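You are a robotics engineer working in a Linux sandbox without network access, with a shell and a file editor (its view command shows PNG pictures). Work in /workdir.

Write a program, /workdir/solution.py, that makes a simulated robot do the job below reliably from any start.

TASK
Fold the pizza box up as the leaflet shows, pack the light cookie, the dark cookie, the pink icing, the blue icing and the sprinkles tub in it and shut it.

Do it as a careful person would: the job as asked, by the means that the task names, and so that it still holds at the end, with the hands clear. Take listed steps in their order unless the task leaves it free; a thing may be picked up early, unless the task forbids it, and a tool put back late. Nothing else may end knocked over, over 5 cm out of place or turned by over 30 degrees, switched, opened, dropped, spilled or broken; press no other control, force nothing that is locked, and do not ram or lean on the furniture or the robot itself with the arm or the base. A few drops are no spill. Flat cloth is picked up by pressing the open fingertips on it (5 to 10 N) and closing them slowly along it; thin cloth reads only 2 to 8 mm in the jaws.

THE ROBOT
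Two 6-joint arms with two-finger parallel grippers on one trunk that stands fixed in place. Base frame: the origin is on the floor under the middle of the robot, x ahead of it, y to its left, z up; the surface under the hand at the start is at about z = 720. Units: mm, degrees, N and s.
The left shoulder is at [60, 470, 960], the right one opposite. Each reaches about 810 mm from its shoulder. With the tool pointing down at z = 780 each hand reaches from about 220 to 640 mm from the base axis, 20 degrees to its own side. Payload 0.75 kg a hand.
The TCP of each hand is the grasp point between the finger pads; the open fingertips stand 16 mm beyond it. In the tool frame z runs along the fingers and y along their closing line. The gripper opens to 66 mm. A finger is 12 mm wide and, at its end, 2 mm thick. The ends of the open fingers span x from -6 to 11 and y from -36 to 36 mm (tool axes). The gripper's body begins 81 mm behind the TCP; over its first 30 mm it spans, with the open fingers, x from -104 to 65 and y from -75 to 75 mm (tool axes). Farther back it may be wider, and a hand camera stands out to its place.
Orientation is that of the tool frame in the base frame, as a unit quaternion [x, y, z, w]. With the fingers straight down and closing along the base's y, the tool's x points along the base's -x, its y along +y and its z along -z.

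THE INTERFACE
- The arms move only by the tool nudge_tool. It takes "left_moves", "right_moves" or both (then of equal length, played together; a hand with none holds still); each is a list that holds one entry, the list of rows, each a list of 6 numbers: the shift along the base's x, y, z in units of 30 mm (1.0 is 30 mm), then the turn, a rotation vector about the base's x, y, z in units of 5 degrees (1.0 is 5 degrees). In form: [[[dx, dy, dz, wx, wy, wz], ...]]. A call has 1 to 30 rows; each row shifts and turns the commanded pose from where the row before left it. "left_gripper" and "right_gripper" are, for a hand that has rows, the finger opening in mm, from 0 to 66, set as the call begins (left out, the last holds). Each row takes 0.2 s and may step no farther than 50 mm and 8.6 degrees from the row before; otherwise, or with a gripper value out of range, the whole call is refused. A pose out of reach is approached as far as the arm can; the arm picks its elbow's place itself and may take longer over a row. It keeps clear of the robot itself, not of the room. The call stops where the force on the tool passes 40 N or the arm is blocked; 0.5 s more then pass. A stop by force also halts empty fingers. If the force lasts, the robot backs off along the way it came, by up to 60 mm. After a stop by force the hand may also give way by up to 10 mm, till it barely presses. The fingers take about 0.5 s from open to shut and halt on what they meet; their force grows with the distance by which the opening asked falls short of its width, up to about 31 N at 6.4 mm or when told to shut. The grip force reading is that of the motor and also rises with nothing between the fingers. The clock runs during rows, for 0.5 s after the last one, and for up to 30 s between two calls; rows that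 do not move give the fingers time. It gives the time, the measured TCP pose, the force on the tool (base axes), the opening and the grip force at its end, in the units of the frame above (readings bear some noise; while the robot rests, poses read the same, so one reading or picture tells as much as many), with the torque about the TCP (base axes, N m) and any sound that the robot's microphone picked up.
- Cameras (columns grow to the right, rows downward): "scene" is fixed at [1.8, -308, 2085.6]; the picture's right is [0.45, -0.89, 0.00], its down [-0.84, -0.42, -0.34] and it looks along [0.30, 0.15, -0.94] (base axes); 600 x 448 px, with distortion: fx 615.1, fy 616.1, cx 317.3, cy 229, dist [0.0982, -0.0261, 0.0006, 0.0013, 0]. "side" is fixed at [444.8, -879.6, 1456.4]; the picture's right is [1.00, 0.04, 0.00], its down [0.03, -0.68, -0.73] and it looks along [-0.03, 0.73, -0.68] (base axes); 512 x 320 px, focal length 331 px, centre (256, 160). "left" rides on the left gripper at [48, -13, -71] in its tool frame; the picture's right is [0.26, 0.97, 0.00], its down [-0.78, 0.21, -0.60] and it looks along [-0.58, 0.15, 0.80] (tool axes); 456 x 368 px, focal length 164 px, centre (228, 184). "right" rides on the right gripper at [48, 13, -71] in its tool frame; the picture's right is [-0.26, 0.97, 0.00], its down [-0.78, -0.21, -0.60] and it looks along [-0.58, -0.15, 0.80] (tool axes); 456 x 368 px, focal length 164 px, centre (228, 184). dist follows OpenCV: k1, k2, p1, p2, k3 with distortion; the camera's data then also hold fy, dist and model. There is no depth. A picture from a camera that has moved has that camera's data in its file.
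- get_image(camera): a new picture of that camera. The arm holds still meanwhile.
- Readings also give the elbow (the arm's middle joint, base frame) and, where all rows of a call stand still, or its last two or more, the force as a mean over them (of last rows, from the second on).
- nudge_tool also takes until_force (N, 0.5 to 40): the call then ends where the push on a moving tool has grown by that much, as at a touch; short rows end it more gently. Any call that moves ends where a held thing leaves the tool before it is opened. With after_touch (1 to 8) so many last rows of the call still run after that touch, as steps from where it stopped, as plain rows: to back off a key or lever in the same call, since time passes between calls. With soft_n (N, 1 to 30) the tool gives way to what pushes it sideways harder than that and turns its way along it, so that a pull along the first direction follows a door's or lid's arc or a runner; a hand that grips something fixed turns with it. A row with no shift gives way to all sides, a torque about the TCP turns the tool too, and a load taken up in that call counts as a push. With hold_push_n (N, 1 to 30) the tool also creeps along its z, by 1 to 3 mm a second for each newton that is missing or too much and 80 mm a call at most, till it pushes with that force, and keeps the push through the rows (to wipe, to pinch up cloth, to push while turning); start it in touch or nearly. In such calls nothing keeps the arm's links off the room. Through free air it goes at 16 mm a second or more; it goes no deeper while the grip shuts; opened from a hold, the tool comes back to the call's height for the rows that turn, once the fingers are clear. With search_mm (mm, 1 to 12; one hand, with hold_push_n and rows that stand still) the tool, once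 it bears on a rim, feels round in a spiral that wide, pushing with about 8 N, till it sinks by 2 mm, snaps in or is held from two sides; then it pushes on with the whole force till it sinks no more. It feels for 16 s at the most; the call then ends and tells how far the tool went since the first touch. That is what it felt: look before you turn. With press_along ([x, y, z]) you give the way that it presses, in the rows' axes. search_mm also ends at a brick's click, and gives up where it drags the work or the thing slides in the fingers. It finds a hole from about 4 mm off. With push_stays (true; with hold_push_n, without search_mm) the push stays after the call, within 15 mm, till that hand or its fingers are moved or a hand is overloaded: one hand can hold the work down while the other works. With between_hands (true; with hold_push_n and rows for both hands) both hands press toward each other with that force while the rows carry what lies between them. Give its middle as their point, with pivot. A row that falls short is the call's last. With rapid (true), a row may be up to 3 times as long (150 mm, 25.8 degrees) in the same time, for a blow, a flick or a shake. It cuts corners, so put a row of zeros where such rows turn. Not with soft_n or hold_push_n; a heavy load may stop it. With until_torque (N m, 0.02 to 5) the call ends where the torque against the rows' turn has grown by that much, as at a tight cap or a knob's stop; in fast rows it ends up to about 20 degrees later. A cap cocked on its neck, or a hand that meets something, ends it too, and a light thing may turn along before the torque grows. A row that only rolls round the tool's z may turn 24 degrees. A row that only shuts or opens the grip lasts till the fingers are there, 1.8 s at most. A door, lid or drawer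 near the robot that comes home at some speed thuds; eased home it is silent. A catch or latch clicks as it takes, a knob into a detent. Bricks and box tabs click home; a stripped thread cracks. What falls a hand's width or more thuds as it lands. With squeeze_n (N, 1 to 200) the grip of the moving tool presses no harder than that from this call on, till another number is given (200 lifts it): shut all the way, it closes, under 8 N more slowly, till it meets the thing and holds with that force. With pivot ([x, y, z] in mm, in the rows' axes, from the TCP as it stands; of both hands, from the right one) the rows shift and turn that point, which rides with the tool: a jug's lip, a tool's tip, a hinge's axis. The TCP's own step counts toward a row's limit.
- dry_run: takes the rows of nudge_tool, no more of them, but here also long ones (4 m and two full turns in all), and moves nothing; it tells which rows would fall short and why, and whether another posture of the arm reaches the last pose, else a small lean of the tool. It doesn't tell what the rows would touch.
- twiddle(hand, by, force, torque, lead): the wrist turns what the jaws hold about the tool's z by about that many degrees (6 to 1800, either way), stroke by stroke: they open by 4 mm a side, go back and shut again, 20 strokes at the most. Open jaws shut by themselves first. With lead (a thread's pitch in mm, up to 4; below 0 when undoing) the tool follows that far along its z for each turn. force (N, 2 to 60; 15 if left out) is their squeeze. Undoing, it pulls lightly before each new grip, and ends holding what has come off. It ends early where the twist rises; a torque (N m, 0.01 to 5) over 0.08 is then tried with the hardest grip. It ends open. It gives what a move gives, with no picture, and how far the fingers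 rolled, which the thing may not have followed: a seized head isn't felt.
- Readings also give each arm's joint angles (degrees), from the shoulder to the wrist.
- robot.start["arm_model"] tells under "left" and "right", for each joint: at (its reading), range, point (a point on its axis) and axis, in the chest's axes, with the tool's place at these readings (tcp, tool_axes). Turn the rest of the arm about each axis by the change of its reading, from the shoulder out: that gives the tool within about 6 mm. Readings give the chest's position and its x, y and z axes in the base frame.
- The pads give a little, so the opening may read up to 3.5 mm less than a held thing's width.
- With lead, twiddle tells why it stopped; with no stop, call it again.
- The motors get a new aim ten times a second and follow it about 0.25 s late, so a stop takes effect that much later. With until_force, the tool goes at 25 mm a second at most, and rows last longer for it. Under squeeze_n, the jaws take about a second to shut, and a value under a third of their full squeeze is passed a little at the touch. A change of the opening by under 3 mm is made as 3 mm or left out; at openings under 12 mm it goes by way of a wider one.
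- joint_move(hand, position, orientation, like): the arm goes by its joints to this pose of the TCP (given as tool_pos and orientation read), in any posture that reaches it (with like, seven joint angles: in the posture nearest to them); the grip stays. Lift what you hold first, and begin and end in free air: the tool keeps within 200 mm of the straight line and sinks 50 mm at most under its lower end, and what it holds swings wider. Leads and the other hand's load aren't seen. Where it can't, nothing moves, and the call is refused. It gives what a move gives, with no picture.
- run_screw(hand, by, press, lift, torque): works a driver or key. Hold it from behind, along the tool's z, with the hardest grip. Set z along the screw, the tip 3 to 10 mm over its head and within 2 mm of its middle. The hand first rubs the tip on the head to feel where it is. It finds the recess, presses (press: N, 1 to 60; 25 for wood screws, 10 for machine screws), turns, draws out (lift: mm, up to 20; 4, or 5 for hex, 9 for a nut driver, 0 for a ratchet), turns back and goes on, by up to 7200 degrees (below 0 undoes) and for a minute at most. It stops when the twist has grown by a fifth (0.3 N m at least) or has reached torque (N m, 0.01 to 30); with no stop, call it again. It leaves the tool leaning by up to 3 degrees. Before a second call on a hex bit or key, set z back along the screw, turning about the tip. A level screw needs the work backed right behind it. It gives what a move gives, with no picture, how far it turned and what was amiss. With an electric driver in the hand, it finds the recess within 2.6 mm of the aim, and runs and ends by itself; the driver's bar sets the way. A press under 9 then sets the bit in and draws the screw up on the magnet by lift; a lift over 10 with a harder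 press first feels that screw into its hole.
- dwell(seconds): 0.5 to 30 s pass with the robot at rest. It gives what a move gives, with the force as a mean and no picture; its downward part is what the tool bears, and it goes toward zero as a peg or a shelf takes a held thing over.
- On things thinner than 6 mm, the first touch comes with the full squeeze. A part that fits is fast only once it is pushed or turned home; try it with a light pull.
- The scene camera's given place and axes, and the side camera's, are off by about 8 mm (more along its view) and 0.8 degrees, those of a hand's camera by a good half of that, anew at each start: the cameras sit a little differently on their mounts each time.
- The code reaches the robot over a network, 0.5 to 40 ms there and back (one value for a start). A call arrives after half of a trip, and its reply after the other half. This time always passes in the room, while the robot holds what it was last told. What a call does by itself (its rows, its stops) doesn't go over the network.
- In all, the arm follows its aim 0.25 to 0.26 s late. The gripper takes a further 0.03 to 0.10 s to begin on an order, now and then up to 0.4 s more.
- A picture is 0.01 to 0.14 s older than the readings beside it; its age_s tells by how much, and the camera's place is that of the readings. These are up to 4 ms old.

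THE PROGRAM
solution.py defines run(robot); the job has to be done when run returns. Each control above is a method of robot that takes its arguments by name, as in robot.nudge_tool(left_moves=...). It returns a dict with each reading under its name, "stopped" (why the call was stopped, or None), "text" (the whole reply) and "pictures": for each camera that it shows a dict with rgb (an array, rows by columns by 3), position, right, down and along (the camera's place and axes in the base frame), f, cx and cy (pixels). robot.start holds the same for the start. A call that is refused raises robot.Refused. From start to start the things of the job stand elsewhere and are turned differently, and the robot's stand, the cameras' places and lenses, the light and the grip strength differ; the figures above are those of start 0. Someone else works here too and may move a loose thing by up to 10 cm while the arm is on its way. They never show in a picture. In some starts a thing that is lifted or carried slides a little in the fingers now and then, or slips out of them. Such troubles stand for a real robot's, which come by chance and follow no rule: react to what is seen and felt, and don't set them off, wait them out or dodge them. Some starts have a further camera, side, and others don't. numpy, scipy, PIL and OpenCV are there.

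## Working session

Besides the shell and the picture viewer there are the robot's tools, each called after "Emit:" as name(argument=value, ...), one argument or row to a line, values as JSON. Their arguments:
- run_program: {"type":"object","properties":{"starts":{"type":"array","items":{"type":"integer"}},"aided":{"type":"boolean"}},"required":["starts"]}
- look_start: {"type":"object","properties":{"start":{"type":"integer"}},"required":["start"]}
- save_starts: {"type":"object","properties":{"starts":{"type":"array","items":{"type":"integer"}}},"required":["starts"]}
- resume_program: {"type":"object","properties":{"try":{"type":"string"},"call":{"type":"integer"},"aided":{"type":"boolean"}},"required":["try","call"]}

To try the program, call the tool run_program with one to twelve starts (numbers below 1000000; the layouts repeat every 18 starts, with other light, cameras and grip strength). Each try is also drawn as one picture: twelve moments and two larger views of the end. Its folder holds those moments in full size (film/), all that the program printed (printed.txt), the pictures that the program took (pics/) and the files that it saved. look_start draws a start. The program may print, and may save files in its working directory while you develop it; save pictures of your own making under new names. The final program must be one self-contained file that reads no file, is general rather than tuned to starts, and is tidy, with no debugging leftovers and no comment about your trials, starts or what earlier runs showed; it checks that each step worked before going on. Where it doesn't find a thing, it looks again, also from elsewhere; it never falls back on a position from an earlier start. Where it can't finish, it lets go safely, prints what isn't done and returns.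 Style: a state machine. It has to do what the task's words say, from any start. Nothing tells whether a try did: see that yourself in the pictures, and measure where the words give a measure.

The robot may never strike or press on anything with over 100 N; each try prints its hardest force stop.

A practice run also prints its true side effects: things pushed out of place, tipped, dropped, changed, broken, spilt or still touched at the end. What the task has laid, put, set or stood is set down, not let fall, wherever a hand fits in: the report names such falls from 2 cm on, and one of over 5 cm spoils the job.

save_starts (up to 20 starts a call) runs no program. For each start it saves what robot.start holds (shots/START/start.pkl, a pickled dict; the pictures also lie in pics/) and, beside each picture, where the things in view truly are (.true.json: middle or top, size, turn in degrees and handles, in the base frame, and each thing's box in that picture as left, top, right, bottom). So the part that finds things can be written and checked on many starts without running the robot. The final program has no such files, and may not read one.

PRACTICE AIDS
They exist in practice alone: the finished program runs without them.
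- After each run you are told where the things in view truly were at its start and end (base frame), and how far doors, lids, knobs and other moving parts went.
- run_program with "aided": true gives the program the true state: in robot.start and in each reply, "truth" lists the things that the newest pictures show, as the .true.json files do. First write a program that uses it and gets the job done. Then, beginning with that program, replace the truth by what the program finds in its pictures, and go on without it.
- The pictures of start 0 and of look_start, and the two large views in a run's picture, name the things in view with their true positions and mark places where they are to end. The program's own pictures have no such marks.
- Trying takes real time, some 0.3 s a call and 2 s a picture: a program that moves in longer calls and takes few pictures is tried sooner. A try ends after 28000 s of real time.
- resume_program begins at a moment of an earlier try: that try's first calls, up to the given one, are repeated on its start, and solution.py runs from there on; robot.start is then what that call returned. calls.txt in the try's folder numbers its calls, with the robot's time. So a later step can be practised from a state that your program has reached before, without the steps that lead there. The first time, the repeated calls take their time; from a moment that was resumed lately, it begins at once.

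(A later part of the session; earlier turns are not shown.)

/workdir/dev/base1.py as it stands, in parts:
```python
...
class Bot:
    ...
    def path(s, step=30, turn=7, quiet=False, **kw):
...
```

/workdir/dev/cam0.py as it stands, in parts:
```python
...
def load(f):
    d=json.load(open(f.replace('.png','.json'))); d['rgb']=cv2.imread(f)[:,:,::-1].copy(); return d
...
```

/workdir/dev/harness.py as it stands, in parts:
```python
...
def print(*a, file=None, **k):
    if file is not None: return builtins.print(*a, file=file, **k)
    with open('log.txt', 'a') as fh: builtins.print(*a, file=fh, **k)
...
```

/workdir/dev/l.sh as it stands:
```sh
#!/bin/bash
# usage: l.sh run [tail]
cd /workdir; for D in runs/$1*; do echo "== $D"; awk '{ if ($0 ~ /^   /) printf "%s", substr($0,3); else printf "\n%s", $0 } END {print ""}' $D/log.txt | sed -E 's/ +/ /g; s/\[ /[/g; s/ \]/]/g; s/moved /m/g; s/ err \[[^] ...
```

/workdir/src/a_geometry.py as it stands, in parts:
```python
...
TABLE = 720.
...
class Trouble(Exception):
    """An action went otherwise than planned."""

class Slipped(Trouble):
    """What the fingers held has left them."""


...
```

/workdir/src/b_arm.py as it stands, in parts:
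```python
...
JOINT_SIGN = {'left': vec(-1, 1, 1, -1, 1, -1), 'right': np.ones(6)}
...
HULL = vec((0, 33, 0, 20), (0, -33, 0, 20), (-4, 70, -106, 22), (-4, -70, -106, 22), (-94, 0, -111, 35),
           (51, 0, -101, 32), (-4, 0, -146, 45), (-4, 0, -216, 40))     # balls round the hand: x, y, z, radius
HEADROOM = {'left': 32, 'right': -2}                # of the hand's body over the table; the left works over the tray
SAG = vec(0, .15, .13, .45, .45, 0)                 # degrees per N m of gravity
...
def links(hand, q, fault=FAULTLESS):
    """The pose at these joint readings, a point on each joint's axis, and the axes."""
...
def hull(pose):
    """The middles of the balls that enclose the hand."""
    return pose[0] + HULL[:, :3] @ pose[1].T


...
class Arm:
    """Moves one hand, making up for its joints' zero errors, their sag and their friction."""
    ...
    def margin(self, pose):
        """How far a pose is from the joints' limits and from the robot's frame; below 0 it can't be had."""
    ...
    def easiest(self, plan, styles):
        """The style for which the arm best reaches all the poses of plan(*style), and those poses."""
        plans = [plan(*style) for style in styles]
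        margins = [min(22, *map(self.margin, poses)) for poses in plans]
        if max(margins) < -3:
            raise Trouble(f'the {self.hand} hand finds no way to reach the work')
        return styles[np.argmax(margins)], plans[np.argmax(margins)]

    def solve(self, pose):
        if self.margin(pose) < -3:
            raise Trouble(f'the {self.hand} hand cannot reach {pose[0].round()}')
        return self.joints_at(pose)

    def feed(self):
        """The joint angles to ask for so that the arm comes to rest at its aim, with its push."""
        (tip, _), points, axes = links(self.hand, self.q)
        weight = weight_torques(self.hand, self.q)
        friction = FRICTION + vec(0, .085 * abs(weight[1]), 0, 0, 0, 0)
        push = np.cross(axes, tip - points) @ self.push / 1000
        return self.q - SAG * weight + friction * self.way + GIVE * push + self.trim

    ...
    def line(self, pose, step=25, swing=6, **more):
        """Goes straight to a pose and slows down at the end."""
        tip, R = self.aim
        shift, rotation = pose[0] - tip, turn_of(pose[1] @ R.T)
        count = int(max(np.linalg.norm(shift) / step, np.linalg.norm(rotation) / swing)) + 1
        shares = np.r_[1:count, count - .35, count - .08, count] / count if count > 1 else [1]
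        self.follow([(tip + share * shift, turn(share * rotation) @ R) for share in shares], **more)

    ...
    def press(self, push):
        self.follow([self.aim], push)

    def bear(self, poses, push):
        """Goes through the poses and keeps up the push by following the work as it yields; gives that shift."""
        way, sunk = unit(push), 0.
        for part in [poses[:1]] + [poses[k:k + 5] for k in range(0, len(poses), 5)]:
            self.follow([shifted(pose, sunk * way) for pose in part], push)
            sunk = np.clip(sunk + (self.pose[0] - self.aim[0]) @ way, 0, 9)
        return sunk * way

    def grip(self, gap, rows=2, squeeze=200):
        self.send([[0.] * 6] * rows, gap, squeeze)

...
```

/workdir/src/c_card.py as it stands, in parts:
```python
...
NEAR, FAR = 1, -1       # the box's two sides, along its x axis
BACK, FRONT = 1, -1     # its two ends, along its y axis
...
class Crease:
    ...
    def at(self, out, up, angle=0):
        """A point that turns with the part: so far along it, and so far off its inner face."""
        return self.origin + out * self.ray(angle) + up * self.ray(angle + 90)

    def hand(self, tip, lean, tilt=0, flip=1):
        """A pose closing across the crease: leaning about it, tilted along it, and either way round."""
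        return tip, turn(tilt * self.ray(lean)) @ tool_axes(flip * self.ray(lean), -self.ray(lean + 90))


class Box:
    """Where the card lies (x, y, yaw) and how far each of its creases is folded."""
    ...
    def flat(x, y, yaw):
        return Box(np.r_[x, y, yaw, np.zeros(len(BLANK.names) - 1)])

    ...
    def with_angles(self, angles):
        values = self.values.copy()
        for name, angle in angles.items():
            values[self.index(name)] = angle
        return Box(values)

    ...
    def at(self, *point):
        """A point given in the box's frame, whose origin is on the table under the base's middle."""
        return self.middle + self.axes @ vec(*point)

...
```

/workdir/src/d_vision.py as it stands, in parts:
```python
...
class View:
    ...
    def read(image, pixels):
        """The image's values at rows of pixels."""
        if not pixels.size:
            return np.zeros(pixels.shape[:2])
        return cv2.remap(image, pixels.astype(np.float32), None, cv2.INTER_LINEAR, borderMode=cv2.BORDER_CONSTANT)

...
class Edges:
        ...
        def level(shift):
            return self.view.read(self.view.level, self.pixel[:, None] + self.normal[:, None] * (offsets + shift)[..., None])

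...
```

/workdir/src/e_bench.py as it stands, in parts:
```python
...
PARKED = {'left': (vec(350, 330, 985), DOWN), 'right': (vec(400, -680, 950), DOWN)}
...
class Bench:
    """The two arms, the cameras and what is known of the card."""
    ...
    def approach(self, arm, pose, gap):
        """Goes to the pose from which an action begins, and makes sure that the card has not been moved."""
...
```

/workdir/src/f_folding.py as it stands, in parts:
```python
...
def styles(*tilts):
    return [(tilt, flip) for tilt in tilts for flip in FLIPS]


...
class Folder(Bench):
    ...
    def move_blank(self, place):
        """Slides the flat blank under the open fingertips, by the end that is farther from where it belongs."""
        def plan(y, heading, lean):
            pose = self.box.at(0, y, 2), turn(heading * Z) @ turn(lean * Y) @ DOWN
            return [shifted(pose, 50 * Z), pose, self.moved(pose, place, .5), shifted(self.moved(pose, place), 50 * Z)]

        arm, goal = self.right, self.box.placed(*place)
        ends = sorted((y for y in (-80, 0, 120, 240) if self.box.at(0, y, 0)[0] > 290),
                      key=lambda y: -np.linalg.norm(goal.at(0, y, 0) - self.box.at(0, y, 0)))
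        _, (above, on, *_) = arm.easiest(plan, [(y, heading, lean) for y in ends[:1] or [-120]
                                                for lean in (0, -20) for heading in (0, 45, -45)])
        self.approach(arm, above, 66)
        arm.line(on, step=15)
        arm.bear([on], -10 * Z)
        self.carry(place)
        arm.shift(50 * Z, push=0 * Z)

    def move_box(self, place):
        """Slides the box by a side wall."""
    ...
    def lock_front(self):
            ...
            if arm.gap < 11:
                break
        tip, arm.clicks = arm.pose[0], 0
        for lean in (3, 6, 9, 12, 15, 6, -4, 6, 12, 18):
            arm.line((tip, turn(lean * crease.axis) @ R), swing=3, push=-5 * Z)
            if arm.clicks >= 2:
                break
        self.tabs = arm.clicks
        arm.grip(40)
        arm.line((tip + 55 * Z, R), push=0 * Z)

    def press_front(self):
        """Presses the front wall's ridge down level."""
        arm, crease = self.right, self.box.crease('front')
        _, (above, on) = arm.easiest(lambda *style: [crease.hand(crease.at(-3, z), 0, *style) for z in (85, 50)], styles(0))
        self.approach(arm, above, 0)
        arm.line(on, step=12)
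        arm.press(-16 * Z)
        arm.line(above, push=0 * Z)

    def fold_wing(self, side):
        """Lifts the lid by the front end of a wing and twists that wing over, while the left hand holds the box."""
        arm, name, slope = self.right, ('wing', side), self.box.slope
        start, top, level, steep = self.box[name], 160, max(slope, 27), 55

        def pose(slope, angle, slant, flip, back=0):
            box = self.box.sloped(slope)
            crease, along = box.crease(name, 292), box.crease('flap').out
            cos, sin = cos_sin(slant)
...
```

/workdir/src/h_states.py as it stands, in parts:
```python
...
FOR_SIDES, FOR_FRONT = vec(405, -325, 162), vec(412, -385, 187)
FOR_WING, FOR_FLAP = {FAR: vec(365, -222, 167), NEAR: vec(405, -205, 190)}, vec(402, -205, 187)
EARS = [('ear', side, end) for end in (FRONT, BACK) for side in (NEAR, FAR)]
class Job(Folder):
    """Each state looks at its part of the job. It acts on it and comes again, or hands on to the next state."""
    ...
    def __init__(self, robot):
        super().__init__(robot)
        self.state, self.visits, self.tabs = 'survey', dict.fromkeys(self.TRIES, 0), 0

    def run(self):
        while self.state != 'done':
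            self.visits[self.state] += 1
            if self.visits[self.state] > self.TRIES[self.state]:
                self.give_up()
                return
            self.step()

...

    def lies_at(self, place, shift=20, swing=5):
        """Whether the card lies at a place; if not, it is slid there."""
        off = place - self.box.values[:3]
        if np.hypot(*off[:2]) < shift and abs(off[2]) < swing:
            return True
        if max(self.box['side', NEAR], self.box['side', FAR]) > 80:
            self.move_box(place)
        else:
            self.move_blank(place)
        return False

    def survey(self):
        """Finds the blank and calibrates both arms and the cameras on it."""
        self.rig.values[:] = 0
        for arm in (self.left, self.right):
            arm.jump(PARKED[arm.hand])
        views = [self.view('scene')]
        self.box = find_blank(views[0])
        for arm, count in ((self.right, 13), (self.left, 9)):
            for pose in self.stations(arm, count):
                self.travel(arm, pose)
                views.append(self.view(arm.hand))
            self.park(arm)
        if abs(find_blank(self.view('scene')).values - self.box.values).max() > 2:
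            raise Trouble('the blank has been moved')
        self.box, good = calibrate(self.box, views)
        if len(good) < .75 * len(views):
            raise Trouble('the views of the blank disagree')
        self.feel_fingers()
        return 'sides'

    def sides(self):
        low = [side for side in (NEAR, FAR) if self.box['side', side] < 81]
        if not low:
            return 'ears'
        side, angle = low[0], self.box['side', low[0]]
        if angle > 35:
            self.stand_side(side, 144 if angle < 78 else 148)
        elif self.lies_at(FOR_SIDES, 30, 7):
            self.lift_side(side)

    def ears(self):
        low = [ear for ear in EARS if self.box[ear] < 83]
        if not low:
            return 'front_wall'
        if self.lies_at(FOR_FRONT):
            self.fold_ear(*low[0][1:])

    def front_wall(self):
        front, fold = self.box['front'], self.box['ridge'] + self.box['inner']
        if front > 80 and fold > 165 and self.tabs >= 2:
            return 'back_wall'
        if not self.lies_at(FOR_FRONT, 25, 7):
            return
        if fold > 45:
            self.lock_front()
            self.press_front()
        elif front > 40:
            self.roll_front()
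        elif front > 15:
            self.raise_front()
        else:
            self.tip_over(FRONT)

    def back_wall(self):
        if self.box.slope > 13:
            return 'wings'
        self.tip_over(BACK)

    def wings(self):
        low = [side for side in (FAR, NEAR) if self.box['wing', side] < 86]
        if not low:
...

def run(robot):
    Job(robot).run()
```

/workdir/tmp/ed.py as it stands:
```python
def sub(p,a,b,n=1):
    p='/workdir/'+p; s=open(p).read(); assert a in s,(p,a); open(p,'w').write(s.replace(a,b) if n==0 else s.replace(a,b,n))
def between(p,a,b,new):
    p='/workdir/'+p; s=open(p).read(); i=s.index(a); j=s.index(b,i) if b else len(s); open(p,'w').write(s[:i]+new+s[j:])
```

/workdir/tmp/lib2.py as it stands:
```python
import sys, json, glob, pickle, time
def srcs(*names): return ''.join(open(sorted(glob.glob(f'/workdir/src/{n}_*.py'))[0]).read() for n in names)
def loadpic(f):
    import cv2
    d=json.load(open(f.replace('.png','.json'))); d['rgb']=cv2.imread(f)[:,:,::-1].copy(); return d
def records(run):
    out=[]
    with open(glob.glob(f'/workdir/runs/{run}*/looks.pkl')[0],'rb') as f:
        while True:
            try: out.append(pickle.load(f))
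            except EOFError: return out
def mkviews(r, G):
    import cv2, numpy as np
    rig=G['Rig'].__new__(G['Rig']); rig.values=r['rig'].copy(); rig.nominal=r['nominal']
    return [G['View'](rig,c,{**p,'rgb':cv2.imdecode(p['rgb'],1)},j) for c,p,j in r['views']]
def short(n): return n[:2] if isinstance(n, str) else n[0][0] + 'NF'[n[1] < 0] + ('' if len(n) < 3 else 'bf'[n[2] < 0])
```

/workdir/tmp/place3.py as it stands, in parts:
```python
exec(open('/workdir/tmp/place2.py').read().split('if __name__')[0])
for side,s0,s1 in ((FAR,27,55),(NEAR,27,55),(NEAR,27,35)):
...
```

Emit:
run_program(
  starts=[1,6,11,13],
  aided=true,
)

```text
start 1: the program ran to its end; ended at 216 s after 149 calls; force stops 0; side effects: none; picture: runs/058_start1/film.png
truly, at the start (base frame, mm): pizza box middle [375.0, -152.0, 721.0], turned 146.0 degrees; light cookie middle [334.0, 212.0, 732.0], turned -92.0 degrees; pizza box inside top [374.0, -153.0, 723.0], turned 146.0 degrees; dark cookie middle [344.0, 136.0, 732.0], turned -72.0 degrees; pink icing middle [421.0, 209.0, 735.0], turned -92.0 degrees; blue icing middle [429.0, 133.0, 735.0], turned -92.0 degrees; sprinkles tub middle [503.0, 168.0, 735.0], turned -92.0 degrees; teal party tray middle [415.0, 171.0, 725.0], turned -92.0 degrees; pizza box right side middle [280.0, -86.0, 721.0], turned to 0.0 degrees (shut 90.0, open 0.0); pizza box right front ear middle [349.0, 15.0, 721.0], turned to 0.0 degrees (shut 90.0, open 0.0); pizza box right back ear middle [212.0, -186.0, 721.0], turned to 0.0 degrees (shut 90.0, open 0.0); pizza box front wall middle [444.0, -52.0, 721.0], turned to -0.0 degrees (shut 90.0, open 0.0); pizza box wall top middle [459.0, -29.0, 721.0], turned to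 -0.0 degrees (shut 90.0, open 0.0); pizza box back wall middle [307.0, -251.0, 721.0], turned to -0.0 degrees (shut 90.0, open 0.0); pizza box inner wall middle [474.0, -7.0, 721.0], turned to -0.0 degrees (shut 90.0, open 0.0); pizza box left side middle [471.0, -217.0, 721.0], turned to -0.0 degrees (shut 90.0, open 0.0)
truly, at the end (base frame, mm): pizza box middle [393.0, -325.0, 722.0], turned 154.0 degrees; light cookie middle [334.0, 212.0, 732.0], turned -92.0 degrees; pizza box inside top [392.0, -327.0, 723.0], turned 154.0 degrees; dark cookie middle [344.0, 136.0, 732.0], turned -72.0 degrees; pink icing middle [421.0, 209.0, 735.0], turned -92.0 degrees; blue icing middle [429.0, 133.0, 735.0], turned -92.0 degrees; sprinkles tub middle [503.0, 168.0, 735.0], turned -92.0 degrees; pizza box left lid wing middle [385.0, -587.0, 722.0], turned to 0.3 degrees (shut 90.0, open 0.0); pizza box lid flap middle [243.0, -638.0, 722.0], turned to 0.0 degrees (shut 90.0, open 0.0); pizza box lid middle [291.0, -538.0, 721.0], turned to 0.0 degrees (shut 90.0, open 0.0); pizza box left back ear middle [445.0, -483.0, 722.0], turned to 0.3 degrees (shut 90.0, open 0.0); teal party tray middle [415.0, 171.0, 725.0], turned -92.0 degrees; pizza box back wall middle [341.0, -434.0, 721.0], turned to 0.0 degrees (shut 90.0, open 0.0); pizza box right lid wing middle [194.0, -495.0, 722.0], turned to 0.0 degrees (shut 90.0, open 0.0); pizza box right back ear middle [252.0, -391.0, 744.0], turned to 0.0 degrees (shut 90.0, open 0.0); pizza box left side middle [497.0, -375.0, 722.0], turned to 0.4 degrees (shut 90.0, open 0.0)
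truly, parts that move: pizza box right side turns from 90 (shut) to 0 (open) degrees: 0 at the start, 0 to 126.6 on the way, 73.4 at the end; pizza box right front ear turns from 90 (shut) to 0 (open) degrees: 0 at the start, -10.4 to 0 on the way, -0.9 at the end; pizza box right back ear turns from 90 (shut) to 0 (open) degrees: 0 at the start, 0 to 0 on the way, 0 at the end; pizza box front wall turns from 90 (shut) to 0 (open) degrees: -0 at the start, -1.9 to 2.4 on the way, -0 at the end; pizza box wall top turns from 90 (shut) to 0 (open) degrees: -0 at the start, -0 to 1.5 on the way, 1.2 at the end; pizza box back wall turns from 90 (shut) to 0 (open) degrees: -0 at the start, -2.9 to 0.4 on the way, 0 at the end; pizza box inner wall turns from 90 (shut) to 0 (open) degrees: -0 at the start, -0 to 1.5 on the way, 1.2 at the end; pizza box left side turns from 90 (shut) to 0 (open) degrees: -0 at the start, -0 to 0.4 on the way, 0.4 at the end

start 6: the program ran to its end; ended at 201 s after 138 calls; force stops 0; side effects: none; picture: runs/058_start6/film.png
truly, at the start (base frame, mm): pizza box middle [516.0, -304.0, 721.0], turned -171.0 degrees; light cookie middle [567.0, 25.0, 732.0], turned 100.0 degrees; pizza box inside top [516.0, -305.0, 723.0], turned -171.0 degrees; dark cookie middle [543.0, 98.0, 732.0], turned 120.0 degrees; pink icing middle [481.0, 11.0, 735.0], turned 100.0 degrees; blue icing middle [459.0, 84.0, 735.0], turned 100.0 degrees; sprinkles tub middle [393.0, 35.0, 735.0], turned 100.0 degrees; pizza box right front ear middle [382.0, -202.0, 721.0], turned to -0.0 degrees (shut 90.0, open 0.0); pizza box right side middle [402.0, -323.0, 721.0], turned to 0.0 degrees (shut 90.0, open 0.0); pizza box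 front wall middle [496.0, -184.0, 721.0], turned to -0.0 degrees (shut 90.0, open 0.0); pizza box wall top middle [491.0, -157.0, 721.0], turned to -0.0 degrees (shut 90.0, open 0.0); pizza box inner wall middle [487.0, -131.0, 721.0], turned to 0.0 degrees (shut 90.0, open 0.0); pizza box right back ear middle [422.0, -441.0, 721.0], turned to 0.0 degrees (shut 90.0, open 0.0); lighting board middle [585.0, 565.0, 767.0], turned -180.0 degrees; pizza box left front ear middle [610.0, -164.0, 721.0], turned to -0.0 degrees (shut 90.0, open 0.0); pizza box back wall middle [536.0, -423.0, 721.0], turned to -0.0 degrees (shut 90.0, open 0.0)
truly, at the end (base frame, mm): pizza box middle [421.0, -326.0, 722.0], turned 160.0 degrees; light cookie middle [567.0, 25.0, 732.0], turned 100.0 degrees; pizza box inside top [421.0, -328.0, 723.0], turned 160.0 degrees; dark cookie middle [543.0, 98.0, 732.0], turned 120.0 degrees; pink icing middle [481.0, 11.0, 735.0], turned 100.0 degrees; blue icing middle [459.0, 84.0, 735.0], turned 100.0 degrees; sprinkles tub middle [393.0, 35.0, 735.0], turned 100.0 degrees; pizza box left lid wing middle [437.0, -588.0, 722.0], turned to 0.0 degrees (shut 90.0, open 0.0); pizza box lid flap middle [301.0, -652.0, 722.0], turned to 0.0 degrees (shut 90.0, open 0.0); pizza box lid middle [339.0, -548.0, 721.0], turned to 0.0 degrees (shut 90.0, open 0.0); pizza box left back ear middle [488.0, -479.0, 722.0], turned to 0.4 degrees (shut 90.0, open 0.0); pizza box right lid wing middle [239.0, -514.0, 722.0], turned to 0.0 degrees (shut 90.0, open 0.0); pizza box back wall middle [379.0, -440.0, 722.0], turned to -0.0 degrees (shut 90.0, open 0.0); pizza box right back ear middle [279.0, -402.0, 739.0], turned to 0.0 degrees (shut 90.0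, open 0.0); lighting board middle [585.0, 565.0, 767.0], turned -180.0 degrees; pizza box left side middle [530.0, -366.0, 722.0], turned to 0.2 degrees (shut 90.0, open 0.0)
truly, parts that move: pizza box right front ear turns from 90 (shut) to 0 (open) degrees: -0 at the start, -3.2 to -0 on the way, -1.1 at the end; pizza box right side turns from 90 (shut) to 0 (open) degrees: 0 at the start, 0 to 83.6 on the way, 47.9 at the end; pizza box front wall turns from 90 (shut) to 0 (open) degrees: -0 at the start, -2.2 to 0.3 on the way, 0 at the end; pizza box wall top turns from 90 (shut) to 0 (open) degrees: -0 at the start, -0 to 1.4 on the way, 1.3 at the end; pizza box inner wall turns from 90 (shut) to 0 (open) degrees: 0 at the start, 0 to 0.5 on the way, 0.5 at the end; pizza box right back ear turns from 90 (shut) to 0 (open) degrees: 0 at the start, 0 to 0 on the way, 0 at the end; pizza box left front ear turns from 90 (shut) to 0 (open) degrees: -0 at the start, -0 to 0.3 on the way, 0.3 at the end; pizza box back wall turns from 90 (shut) to 0 (open) degrees: -0 at the start, -0 to -0 on the way, -0 at the end

start 11: the program ran to its end; ended at 204 s after 140 calls; force stops 0; side effects: none; picture: runs/058_start11/film.png
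truly, at the start (base frame, mm): pizza box middle [306.0, -295.0, 721.0], turned 175.0 degrees; light cookie middle [283.0, 93.0, 732.0], turned -90.0 degrees; pizza box inside top [306.0, -297.0, 723.0], turned 175.0 degrees; dark cookie middle [295.0, 17.0, 732.0], turned -70.0 degrees; pink icing middle [370.0, 93.0, 735.0], turned -90.0 degrees; blue icing middle [380.0, 17.0, 735.0], turned -90.0 degrees; sprinkles tub middle [453.0, 55.0, 735.0], turned -90.0 degrees; teal party tray middle [365.0, 55.0, 725.0], turned -90.0 degrees; pizza box left side middle [422.0, -306.0, 721.0], turned to 0.0 degrees (shut 90.0, open 0.0); pizza box left back ear middle [411.0, -425.0, 721.0], turned to 0.0 degrees (shut 90.0, open 0.0); pizza box back wall middle [296.0, -416.0, 721.0], turned to -0.0 degrees (shut 90.0, open 0.0); pizza box left front ear middle [432.0, -184.0, 721.0], turned to -0.0 degrees (shut 90.0, open 0.0); pizza box inner wall middle [322.0, -121.0, 721.0], turned to 0.0 degrees (shut 90.0, open 0.0); pizza box front wall middle [317.0, -175.0, 721.0], turned to -0.0 degrees (shut 90.0, open 0.0); pizza box wall top middle [320.0, -148.0, 721.0], turned to -0.0 degrees (shut 90.0, open 0.0); pizza box right side middle [191.0, -285.0, 721.0], turned to 0.0 degrees (shut 90.0, open 0.0)
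truly, at the end (base frame, mm): pizza box middle [379.0, -316.0, 722.0], turned 157.0 degrees; light cookie middle [283.0, 93.0, 732.0], turned -90.0 degrees; pizza box inside top [378.0, -317.0, 723.0], turned 157.0 degrees; dark cookie middle [295.0, 17.0, 732.0], turned -70.0 degrees; pink icing middle [370.0, 93.0, 735.0], turned -90.0 degrees; blue icing middle [380.0, 17.0, 735.0], turned -90.0 degrees; sprinkles tub middle [453.0, 55.0, 735.0], turned -90.0 degrees; pizza box left lid wing middle [383.0, -577.0, 722.0], turned to 0.0 degrees (shut 90.0, open 0.0); pizza box lid flap middle [244.0, -636.0, 722.0], turned to 0.0 degrees (shut 90.0, open 0.0); pizza box lid middle [287.0, -533.0, 721.0], turned to 0.0 degrees (shut 90.0, open 0.0); pizza box left back ear middle [439.0, -471.0, 722.0], turned to 0.3 degrees (shut 90.0, open 0.0); pizza box back wall middle [332.0, -427.0, 722.0], turned to -0.0 degrees (shut 90.0, open 0.0); lighting board middle [535.0, 565.0, 767.0], turned -180.0 degrees; pizza box right lid wing middle [188.0, -495.0, 722.0], turned to 0.2 degrees (shut 90.0, open 0.0); teal party tray middle [365.0, 55.0, 725.0], turned -90.0 degrees; pizza box right back ear middle [242.0, -388.0, 745.0], turned to 0.0 degrees (shut 90.0, open 0.0)
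truly, parts that move: pizza box left side turns from 90 (shut) to 0 (open) degrees: 0 at the start, 0 to 0.7 on the way, 0.7 at the end; pizza box left back ear turns from 90 (shut) to 0 (open) degrees: 0 at the start, 0 to 0.3 on the way, 0.3 at the end; pizza box back wall turns from 90 (shut) to 0 (open) degrees: -0 at the start, -0 to -0 on the way, -0 at the end; pizza box left front ear turns from 90 (shut) to 0 (open) degrees: -0 at the start, -0 to 3.8 on the way, 0.8 at the end; pizza box inner wall turns from 90 (shut) to 0 (open) degrees: 0 at the start, 0 to 2.9 on the way, 1.3 at the end; pizza box front wall turns from 90 (shut) to 0 (open) degrees: -0 at the start, -1.7 to 1.8 on the way, -0 at the end; pizza box wall top turns from 90 (shut) to 0 (open) degrees: -0 at the start, -0 to 3.6 on the way, 1.3 at the end; pizza box right side turns from 90 (shut) to 0 (open) degrees: 0 at the start, 0 to 126.1 on the way, 74 at the end

start 13: the program ran to its end; ended at 238 s after 168 calls; force stops 0; side effects: none; picture: runs/058_start13/film.png
truly, at the start (base frame, mm): pizza box middle [358.0, -161.0, 721.0], turned -180.0 degrees; light cookie middle [331.0, 256.0, 732.0], turned -92.0 degrees; pizza box inside top [358.0, -163.0, 723.0], turned -180.0 degrees; dark cookie middle [341.0, 179.0, 732.0], turned -72.0 degrees; pink icing middle [418.0, 253.0, 735.0], turned -92.0 degrees; blue icing middle [426.0, 176.0, 735.0], turned -92.0 degrees; sprinkles tub middle [500.0, 212.0, 735.0], turned -92.0 degrees; pizza box right front ear middle [242.0, -39.0, 721.0], turned to -0.0 degrees (shut 90.0, open 0.0); pizza box front wall middle [358.0, -40.0, 721.0], turned to -0.0 degrees (shut 90.0, open 0.0); pizza box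 wall top middle [358.0, -13.0, 721.0], turned to -0.0 degrees (shut 90.0, open 0.0); pizza box inner wall middle [358.0, 14.0, 721.0], turned to 0.0 degrees (shut 90.0, open 0.0); pizza box right side middle [243.0, -162.0, 721.0], turned to 0.0 degrees (shut 90.0, open 0.0); teal party tray middle [412.0, 215.0, 725.0], turned -92.0 degrees; pizza box left front ear middle [473.0, -38.0, 721.0], turned to -0.0 degrees (shut 90.0, open 0.0); pizza box left side middle [474.0, -161.0, 721.0], turned to 0.0 degrees (shut 90.0, open 0.0); pizza box right back ear middle [243.0, -282.0, 721.0], turned to 0.0 degrees (shut 90.0, open 0.0)
truly, at the end (base frame, mm): pizza box middle [385.0, -328.0, 722.0], turned 160.0 degrees; light cookie middle [331.0, 256.0, 732.0], turned -92.0 degrees; pizza box inside top [384.0, -330.0, 723.0], turned 160.0 degrees; dark cookie middle [341.0, 179.0, 732.0], turned -72.0 degrees; pink icing middle [418.0, 253.0, 735.0], turned -92.0 degrees; blue icing middle [426.0, 176.0, 735.0], turned -92.0 degrees; sprinkles tub middle [500.0, 212.0, 735.0], turned -92.0 degrees; pizza box left lid wing middle [400.0, -589.0, 722.0], turned to 0.3 degrees (shut 90.0, open 0.0); pizza box lid flap middle [263.0, -653.0, 722.0], turned to 0.0 degrees (shut 90.0, open 0.0); pizza box lid middle [302.0, -549.0, 721.0], turned to 0.0 degrees (shut 90.0, open 0.0); teal party tray middle [412.0, 215.0, 725.0], turned -92.0 degrees; pizza box left back ear middle [451.0, -481.0, 722.0], turned to 1.3 degrees (shut 90.0, open 0.0); pizza box back wall middle [342.0, -441.0, 722.0], turned to -0.0 degrees (shut 90.0, open 0.0); pizza box right lid wing middle [202.0, -515.0, 722.0], turned to 0.0 degrees (shut 90.0, open 0.0); pizza box right back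 ear middle [250.0, -406.0, 744.0], turned to 0.0 degrees (shut 90.0, open 0.0); pizza box left side middle [493.0, -369.0, 722.0], turned to 0.3 degrees (shut 90.0, open 0.0)
truly, parts that move: pizza box right front ear turns from 90 (shut) to 0 (open) degrees: -0 at the start, -11.4 to -0 on the way, -0.6 at the end; pizza box front wall turns from 90 (shut) to 0 (open) degrees: -0 at the start, -1.7 to 2.6 on the way, 0 at the end; pizza box wall top turns from 90 (shut) to 0 (open) degrees: -0 at the start, -0 to 2 on the way, 1.1 at the end; pizza box inner wall turns from 90 (shut) to 0 (open) degrees: 0 at the start, 0 to 1.5 on the way, 1.2 at the end; pizza box right side turns from 90 (shut) to 0 (open) degrees: 0 at the start, 0 to 127.6 on the way, 72.9 at the end; pizza box left front ear turns from 90 (shut) to 0 (open) degrees: -0 at the start, -0 to 3.3 on the way, 1.1 at the end; pizza box left side turns from 90 (shut) to 0 (open) degrees: 0 at the start, 0 to 0.3 on the way, 0.3 at the end; pizza box right back ear turns from 90 (shut) to 0 (open) degrees: 0 at the start, 0 to 0 on the way, 0 at the end
```

```bash
cd /workdir; dev/l.sh 058
```

```text
== runs/058_start1

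#82 survey [376.9 -149.5 145.8] [1.5 2.1 0.2] longer 0.6 m[3 3 0]
#84 move_blank [405. -325. 162.] m[-4 90 -10]
#94 move_blank [405. -325. 162.] m[3 39 -6]
#104 move_blank [405. -325. 162.] m[10 6 -3]
#114 lift_side 1 m[-19 -4 -5] sN=73(-2) eNf=-1(+0)
#149 stand_side 1 144
sides: the right hand finds no way to reach the work
#149 stand_side 1 144
sides: the right hand finds no way to reach the work
#149 stand_side 1 144
sides: the right hand finds no way to reach the work
#149 stand_side 1 144
sides: the right hand finds no way to reach the work
Not done: sides, ears, front_wall, back_wall, wings, flap
#149 end sides cpu 16
== runs/058_start11

#81 survey [304. -296.8 175.] [-2.4 -1.4 0.2] longer -0.2 m[1 1 0]
#83 move_blank [405. -325. 162.] m[-11 6 1]
#93 lift_side 1 m[-17 2 -6] sN=74(-1) eNf=-1(-0)
#140 stand_side 1 144
sides: the right hand finds no way to reach the work
#140 stand_side 1 144
sides: the right hand finds no way to reach the work
#140 stand_side 1 144
sides: the right hand finds no way to reach the work
#140 stand_side 1 144
sides: the right hand finds no way to reach the work
#140 stand_side 1 144
sides: the right hand finds no way to reach the work
Not done: sides, ears, front_wall, back_wall, wings, flap
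#140 end sides cpu 15
== runs/058_start13

#81 survey [358.6 -160.7 180.6] [0.2 0.7 0.3] longer 1.0 m[4 3 0]
#83 move_blank [405. -325. 162.] m[0 72 15]
#93 move_blank [405. -325. 162.] m[-12 46 12]
#103 move_blank [405. -325. 162.] m[0 28 10]
#113 move_blank [405. -325. 162.] m[-11 18 8]
#123 move_blank [405. -325. 162.] m[4 3 5]
#133 lift_side 1 m[-24 -5 -7] sN=73(+3) eNf=-1(-4)
#168 stand_side 1 144
sides: the right hand finds no way to reach the work
#168 stand_side 1 144
sides: the right hand finds no way to reach the work
#168 stand_side 1 144
sides: the right hand finds no way to reach the work
#168 stand_side 1 144
sides: the right hand finds no way to reach the work
Not done: sides, ears, front_wall, back_wall, wings, flap
#168 end sides cpu 18
== runs/058_start6

#81 survey [517.3 -304.2 189.4] [1.5 -0.4 -0.] longer -0.4 m[4 1 0]
#83 move_blank [405. -325. 162.] m[50 -1 5]
#93 move_blank [405. -325. 162.] m[22 -2 -2]
#103 lift_side 1 m[-4 1 -1] sN=48(-2) eNf=-1(-1)
#138 stand_side 1 144
sides: the right hand finds no way to reach the work
#138 stand_side 1 144
sides: the right hand finds no way to reach the work
#138 stand_side 1 144
sides: the right hand finds no way to reach the work
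#138 stand_side 1 144
sides: the right hand finds no way to reach the work
#138 stand_side 1 144
sides: the right hand finds no way to reach the work
Not done: sides, ears, front_wall, back_wall, wings, flap
#138 end sides cpu 15
```

```bash
cd /workdir && python3 - <<'E'
import sys; sys.path.insert(0,'/workdir/tmp')
from ed import *
sub('src/b_arm.py',"HEADROOM = {'left': 32, 'right': -2}    ","HEADROOM = {'left': 24, 'right': -14}   ")
sub('src/a_geometry.py','''class Slipped''','''class Unreachable(Trouble):
    """An action can't be done with the work where it lies."""


class Slipped''')
sub('src/b_arm.py',"""        if max(margins) < -3:
            raise Trouble(f'the {self.hand} hand finds no way""","""        if max(margins) < 1:
            raise Unreachable(f'the {self.hand} hand finds no way""")
sub('src/f_folding.py',"arm.bear([on], -10 * Z)","arm.bear([on], -15 * Z)")
between('src/h_states.py',"    def lies_at","    def survey",'''    def slide_to(self, place):
        if max(self.box['side', NEAR], self.box['side', FAR]) > 80:
            self.move_box(place)
        else:
            self.move_blank(place)

    def work(self, place, action, *args):
        """Does an action if the card is in reach and about at this place; else slides it there."""
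        off = place - self.box.values[:3]
        if np.hypot(*off[:2]) < 40 and abs(off[2]) < 12:
            with suppress(Unreachable):
                return action(*args)
        self.slide_to(place)

''')
between('src/h_states.py',"    def sides","def run(robot)",'''    def sides(self):
        low = [side for side in (NEAR, FAR) if self.box['side', side] < 80.5]
        if not low:
            return 'ears'
        angle = self.box['side', low[0]]
        if angle < 35:
            self.work(FOR_SIDES, self.lift_side, low[0])
        else:
            self.work(FOR_SIDES, self.stand_side, low[0], 145 if angle < 78 else 149)

    def ears(self):
        low = [ear for ear in EARS if self.box[ear] < 83]
        if not low:
            return 'front_wall'
        self.work(FOR_FRONT, self.fold_ear, *low[0][1:])

    def front_wall(self):
        front, fold = self.box['front'], self.box['ridge'] + self.box['inner']
        if front > 80 and fold > 165 and self.tabs >= 2:
            return 'back_wall'
        if fold > 45:
            self.work(FOR_FRONT, self.lock_front)
        elif front > 40:
            self.work(FOR_FRONT, self.roll_front)
        elif front > 15:
            self.work(FOR_FRONT, self.raise_front)
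        else:
            self.work(FOR_FRONT, self.tip_over, FRONT)

    def back_wall(self):
        if self.box.slope > 12:
            return 'wings'
        self.work(FOR_FRONT, self.tip_over, BACK)

    def wings(self):
        low = [side for side in (FAR, NEAR) if self.box['wing', side] < 85]
        if not low:
            return 'flap'
        self.work(FOR_WING[low[0]], self.fold_wing, low[0])

    def flap(self):
        if self.box['flap'] > 50:
            return 'done'
        self.work(FOR_FLAP, self.fold_flap)


''')
# the press on the ridge belongs to the locking
between('src/f_folding.py',"        arm.grip(40)\n        arm.line((tip + 55","    def fold_wing",'''        arm.grip(40)
        arm.line((tip + 55 * Z, R), push=0 * Z)

    def level_ridge(self):
        """Presses the front wall's ridge down level."""
        arm, crease = self.right, self.box.crease('front')
        _, (above, on) = arm.easiest(lambda *style: [crease.hand(crease.at(-3, z), 0, *style) for z in (85, 50)], styles(0))
        self.approach(arm, above, 0)
        arm.line(on, step=12)
        arm.press(-16 * Z)
        arm.line(above, push=0 * Z)
        self.level = True

''')
sub('src/h_states.py',"""        if front > 80 and fold > 165 and self.tabs >= 2:
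            return 'back_wall'
        if fold > 45:""","""        if front > 80 and fold > 165 and self.tabs >= 2:
            if self.level:
                return 'back_wall'
            self.work(FOR_FRONT, self.level_ridge)
        elif fold > 45:""")
sub('src/h_states.py',"self.state, self.visits, self.tabs = 'survey', dict.fromkeys(self.TRIES, 0), 0","self.state, self.visits = 'survey', dict.fromkeys(self.TRIES, 0)\n        self.tabs, self.level = 0, False")
E
cat > tmp/dry.py <<'E'
"""Kinematic dry run: no physics, the card does what is expected."""
from lib2 import *
exec(''.join(open(f).read() for f in sorted(glob.glob('/workdir/src/*.py'))))
np.set_printoptions(suppress=True,precision=0,linewidth=200)
start=pickle.load(open('/workdir/shots/13/start.pkl','rb'))
class R0: start=start; Refused=KeyError
ST=dict(m=99,low=99,calls=0,x=0)
def track_(s):
    ST['m']=min(ST['m'],s.margin(s.aim)); ST['low']=min(ST['low'],(hull(s.aim)[2:,2]-HULL[2:,3]).min()-TABLE); ST['x']=max(ST['x'],(hull(s.aim)[:,0]+HULL[:,3]).max())
Arm.joints=property(lambda s:s.__dict__.get('q',np.delete(start[s.hand+'_joint angles'],2)*JOINT_SIGN[s.hand]))
Arm.gap=property(lambda s:s.__dict__.get('g',66))
def send(s,rows,gap=None,squeeze=200):
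    ST['calls']+=1; s.clicks+=1
    if gap is not None: s.g={0:2.,34:42.}.get(gap,gap)
def jump(s,pose): s.q=s.solve(pose); s.command=links(s.hand,s.feed())[0]; ST['calls']+=1; track_(s)
_rows=Arm.rows
def rows(s): track_(s); return _rows(s)
Arm.send=send; Arm.jump=jump; Arm.hold=lambda s,t:None; Arm.rows=rows
Bench.view=lambda s,c:None; agreement=lambda *a:1.
def track(b,*a):
    return b.with_angles({'back':17}) if b['back']==20 else b
def dry(place,state='sides',angles={},loud=True,prep=None):
    J=Job(R0); J.box=Box.flat(*place).with_angles(angles); J.state=state
    for a in (J.left,J.right): a.jump(PARKED[a.hand])
    if prep: prep(J)
    for n in 'move_blank move_box lift_side stand_side fold_ear tip_over raise_front roll_front lock_front level_ridge fold_wing fold_flap'.split()+EXTRA:
        def g(*a,_f=getattr(J,n),_n=n):
            ST.update(m=99,low=99,x=0); out=_f(*a)
            if loud: print(f"{_n[:9]}{[int(x) for x in a if np.size(x)==1 and not isinstance(x,(str,Arm))]} m{ST['m']:.0f} z{ST['low']:.0f} x{ST['x']:.0f}",end='; ')
            return out
        setattr(J,n,g)
    ST['calls']=0; J.run(); print('->',J.state,ST['calls'])
EXTRA=[]
if __name__=='__main__':
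    dry((375,-152,146))
    L=pickle.load(open('/workdir/tmp/layouts.pkl','rb'))
    if len(sys.argv)>1:
        for st,T in L.items(): b=T['pizza box']; print(st,end=' '); dry((*b['centre'][:2],b['yaw']%360),loud=False)
E
time python3 tmp/dry.py
```

```text
move_blan[] m13 z71 x493; lift_side[1] m11 z18 x514; stand_sid[1, 145] m9 z-11 x559; lift_side[-1] m7 z18 x636; stand_sid[-1, 145] m16 z-11 x619; move_box[] m29 z90 x596; fold_ear[1, -1] m17 z95 x483; fold_ear[-1, -1] m25 z95 x578; fold_ear[1, 1] m16 z95 x506; fold_ear[-1, 1] m29 z95 x611; tip_over[-1] m19 z9 x469; raise_fro[] m13 z1 x504; roll_fron[] m23 z28 x547; lock_fron[] m23 z81 x531; level_rid[] m31 z99 x529; tip_over[1] m21 z7 x523; move_box[] m29 z90 x596; fold_wing[-1] m9 z17 x553; move_box[] m19 z90 x588; fold_wing[1] m14 z42 x534; fold_flap[] m14 z53 x614; -> done 317
real	0m2.167s
user	0m2.262s
sys	0m0.064s
```

```bash
cd /workdir; ls; wc -l src/*.py dev/*.py; cat dev/opts.py; cat dev/mk.sh
```

```text
dev
pics
runs
shots
solution.py
src
start0
tmp
    76 src/a_geometry.py
   227 src/b_arm.py
   166 src/c_card.py
   281 src/d_vision.py
   140 src/e_bench.py
   338 src/f_folding.py
   136 src/h_states.py
   122 dev/arm0.py
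    32 dev/base0.py
    71 dev/base1.py
    15 dev/base2.py
    15 dev/cam0.py
    38 dev/dbg.py
    20 dev/e1.py
    27 dev/e2.py
    25 dev/e3.py
    18 dev/e4.py
    18 dev/e5.py
     3 dev/e6.py
     6 dev/e7.py
    44 dev/e8.py
    41 dev/e9.py
    54 dev/f1.py
    67 dev/fit0.py
   132 dev/harness.py
    22 dev/kin0.py
    13 dev/mont.py
    11 dev/o1.py
     5 dev/opts.py
   186 dev/prim0.py
    10 dev/z.py
  2359 total


USE_TRUTH, EXTRA, STOP_AT = True, False, None
LOUD = 'move_blank move_box lift_side stand_side fold_ear tip_over raise_front roll_front lock_front fold_wing fold_flap'.split()
def MAIN(job): job.run()
#!/bin/bash
cd /workdir; cat src/*.py dev/${1:-opts}.py dev/harness.py > solution.py; python3 -c "import ast;ast.parse(open('solution.py').read())"
```

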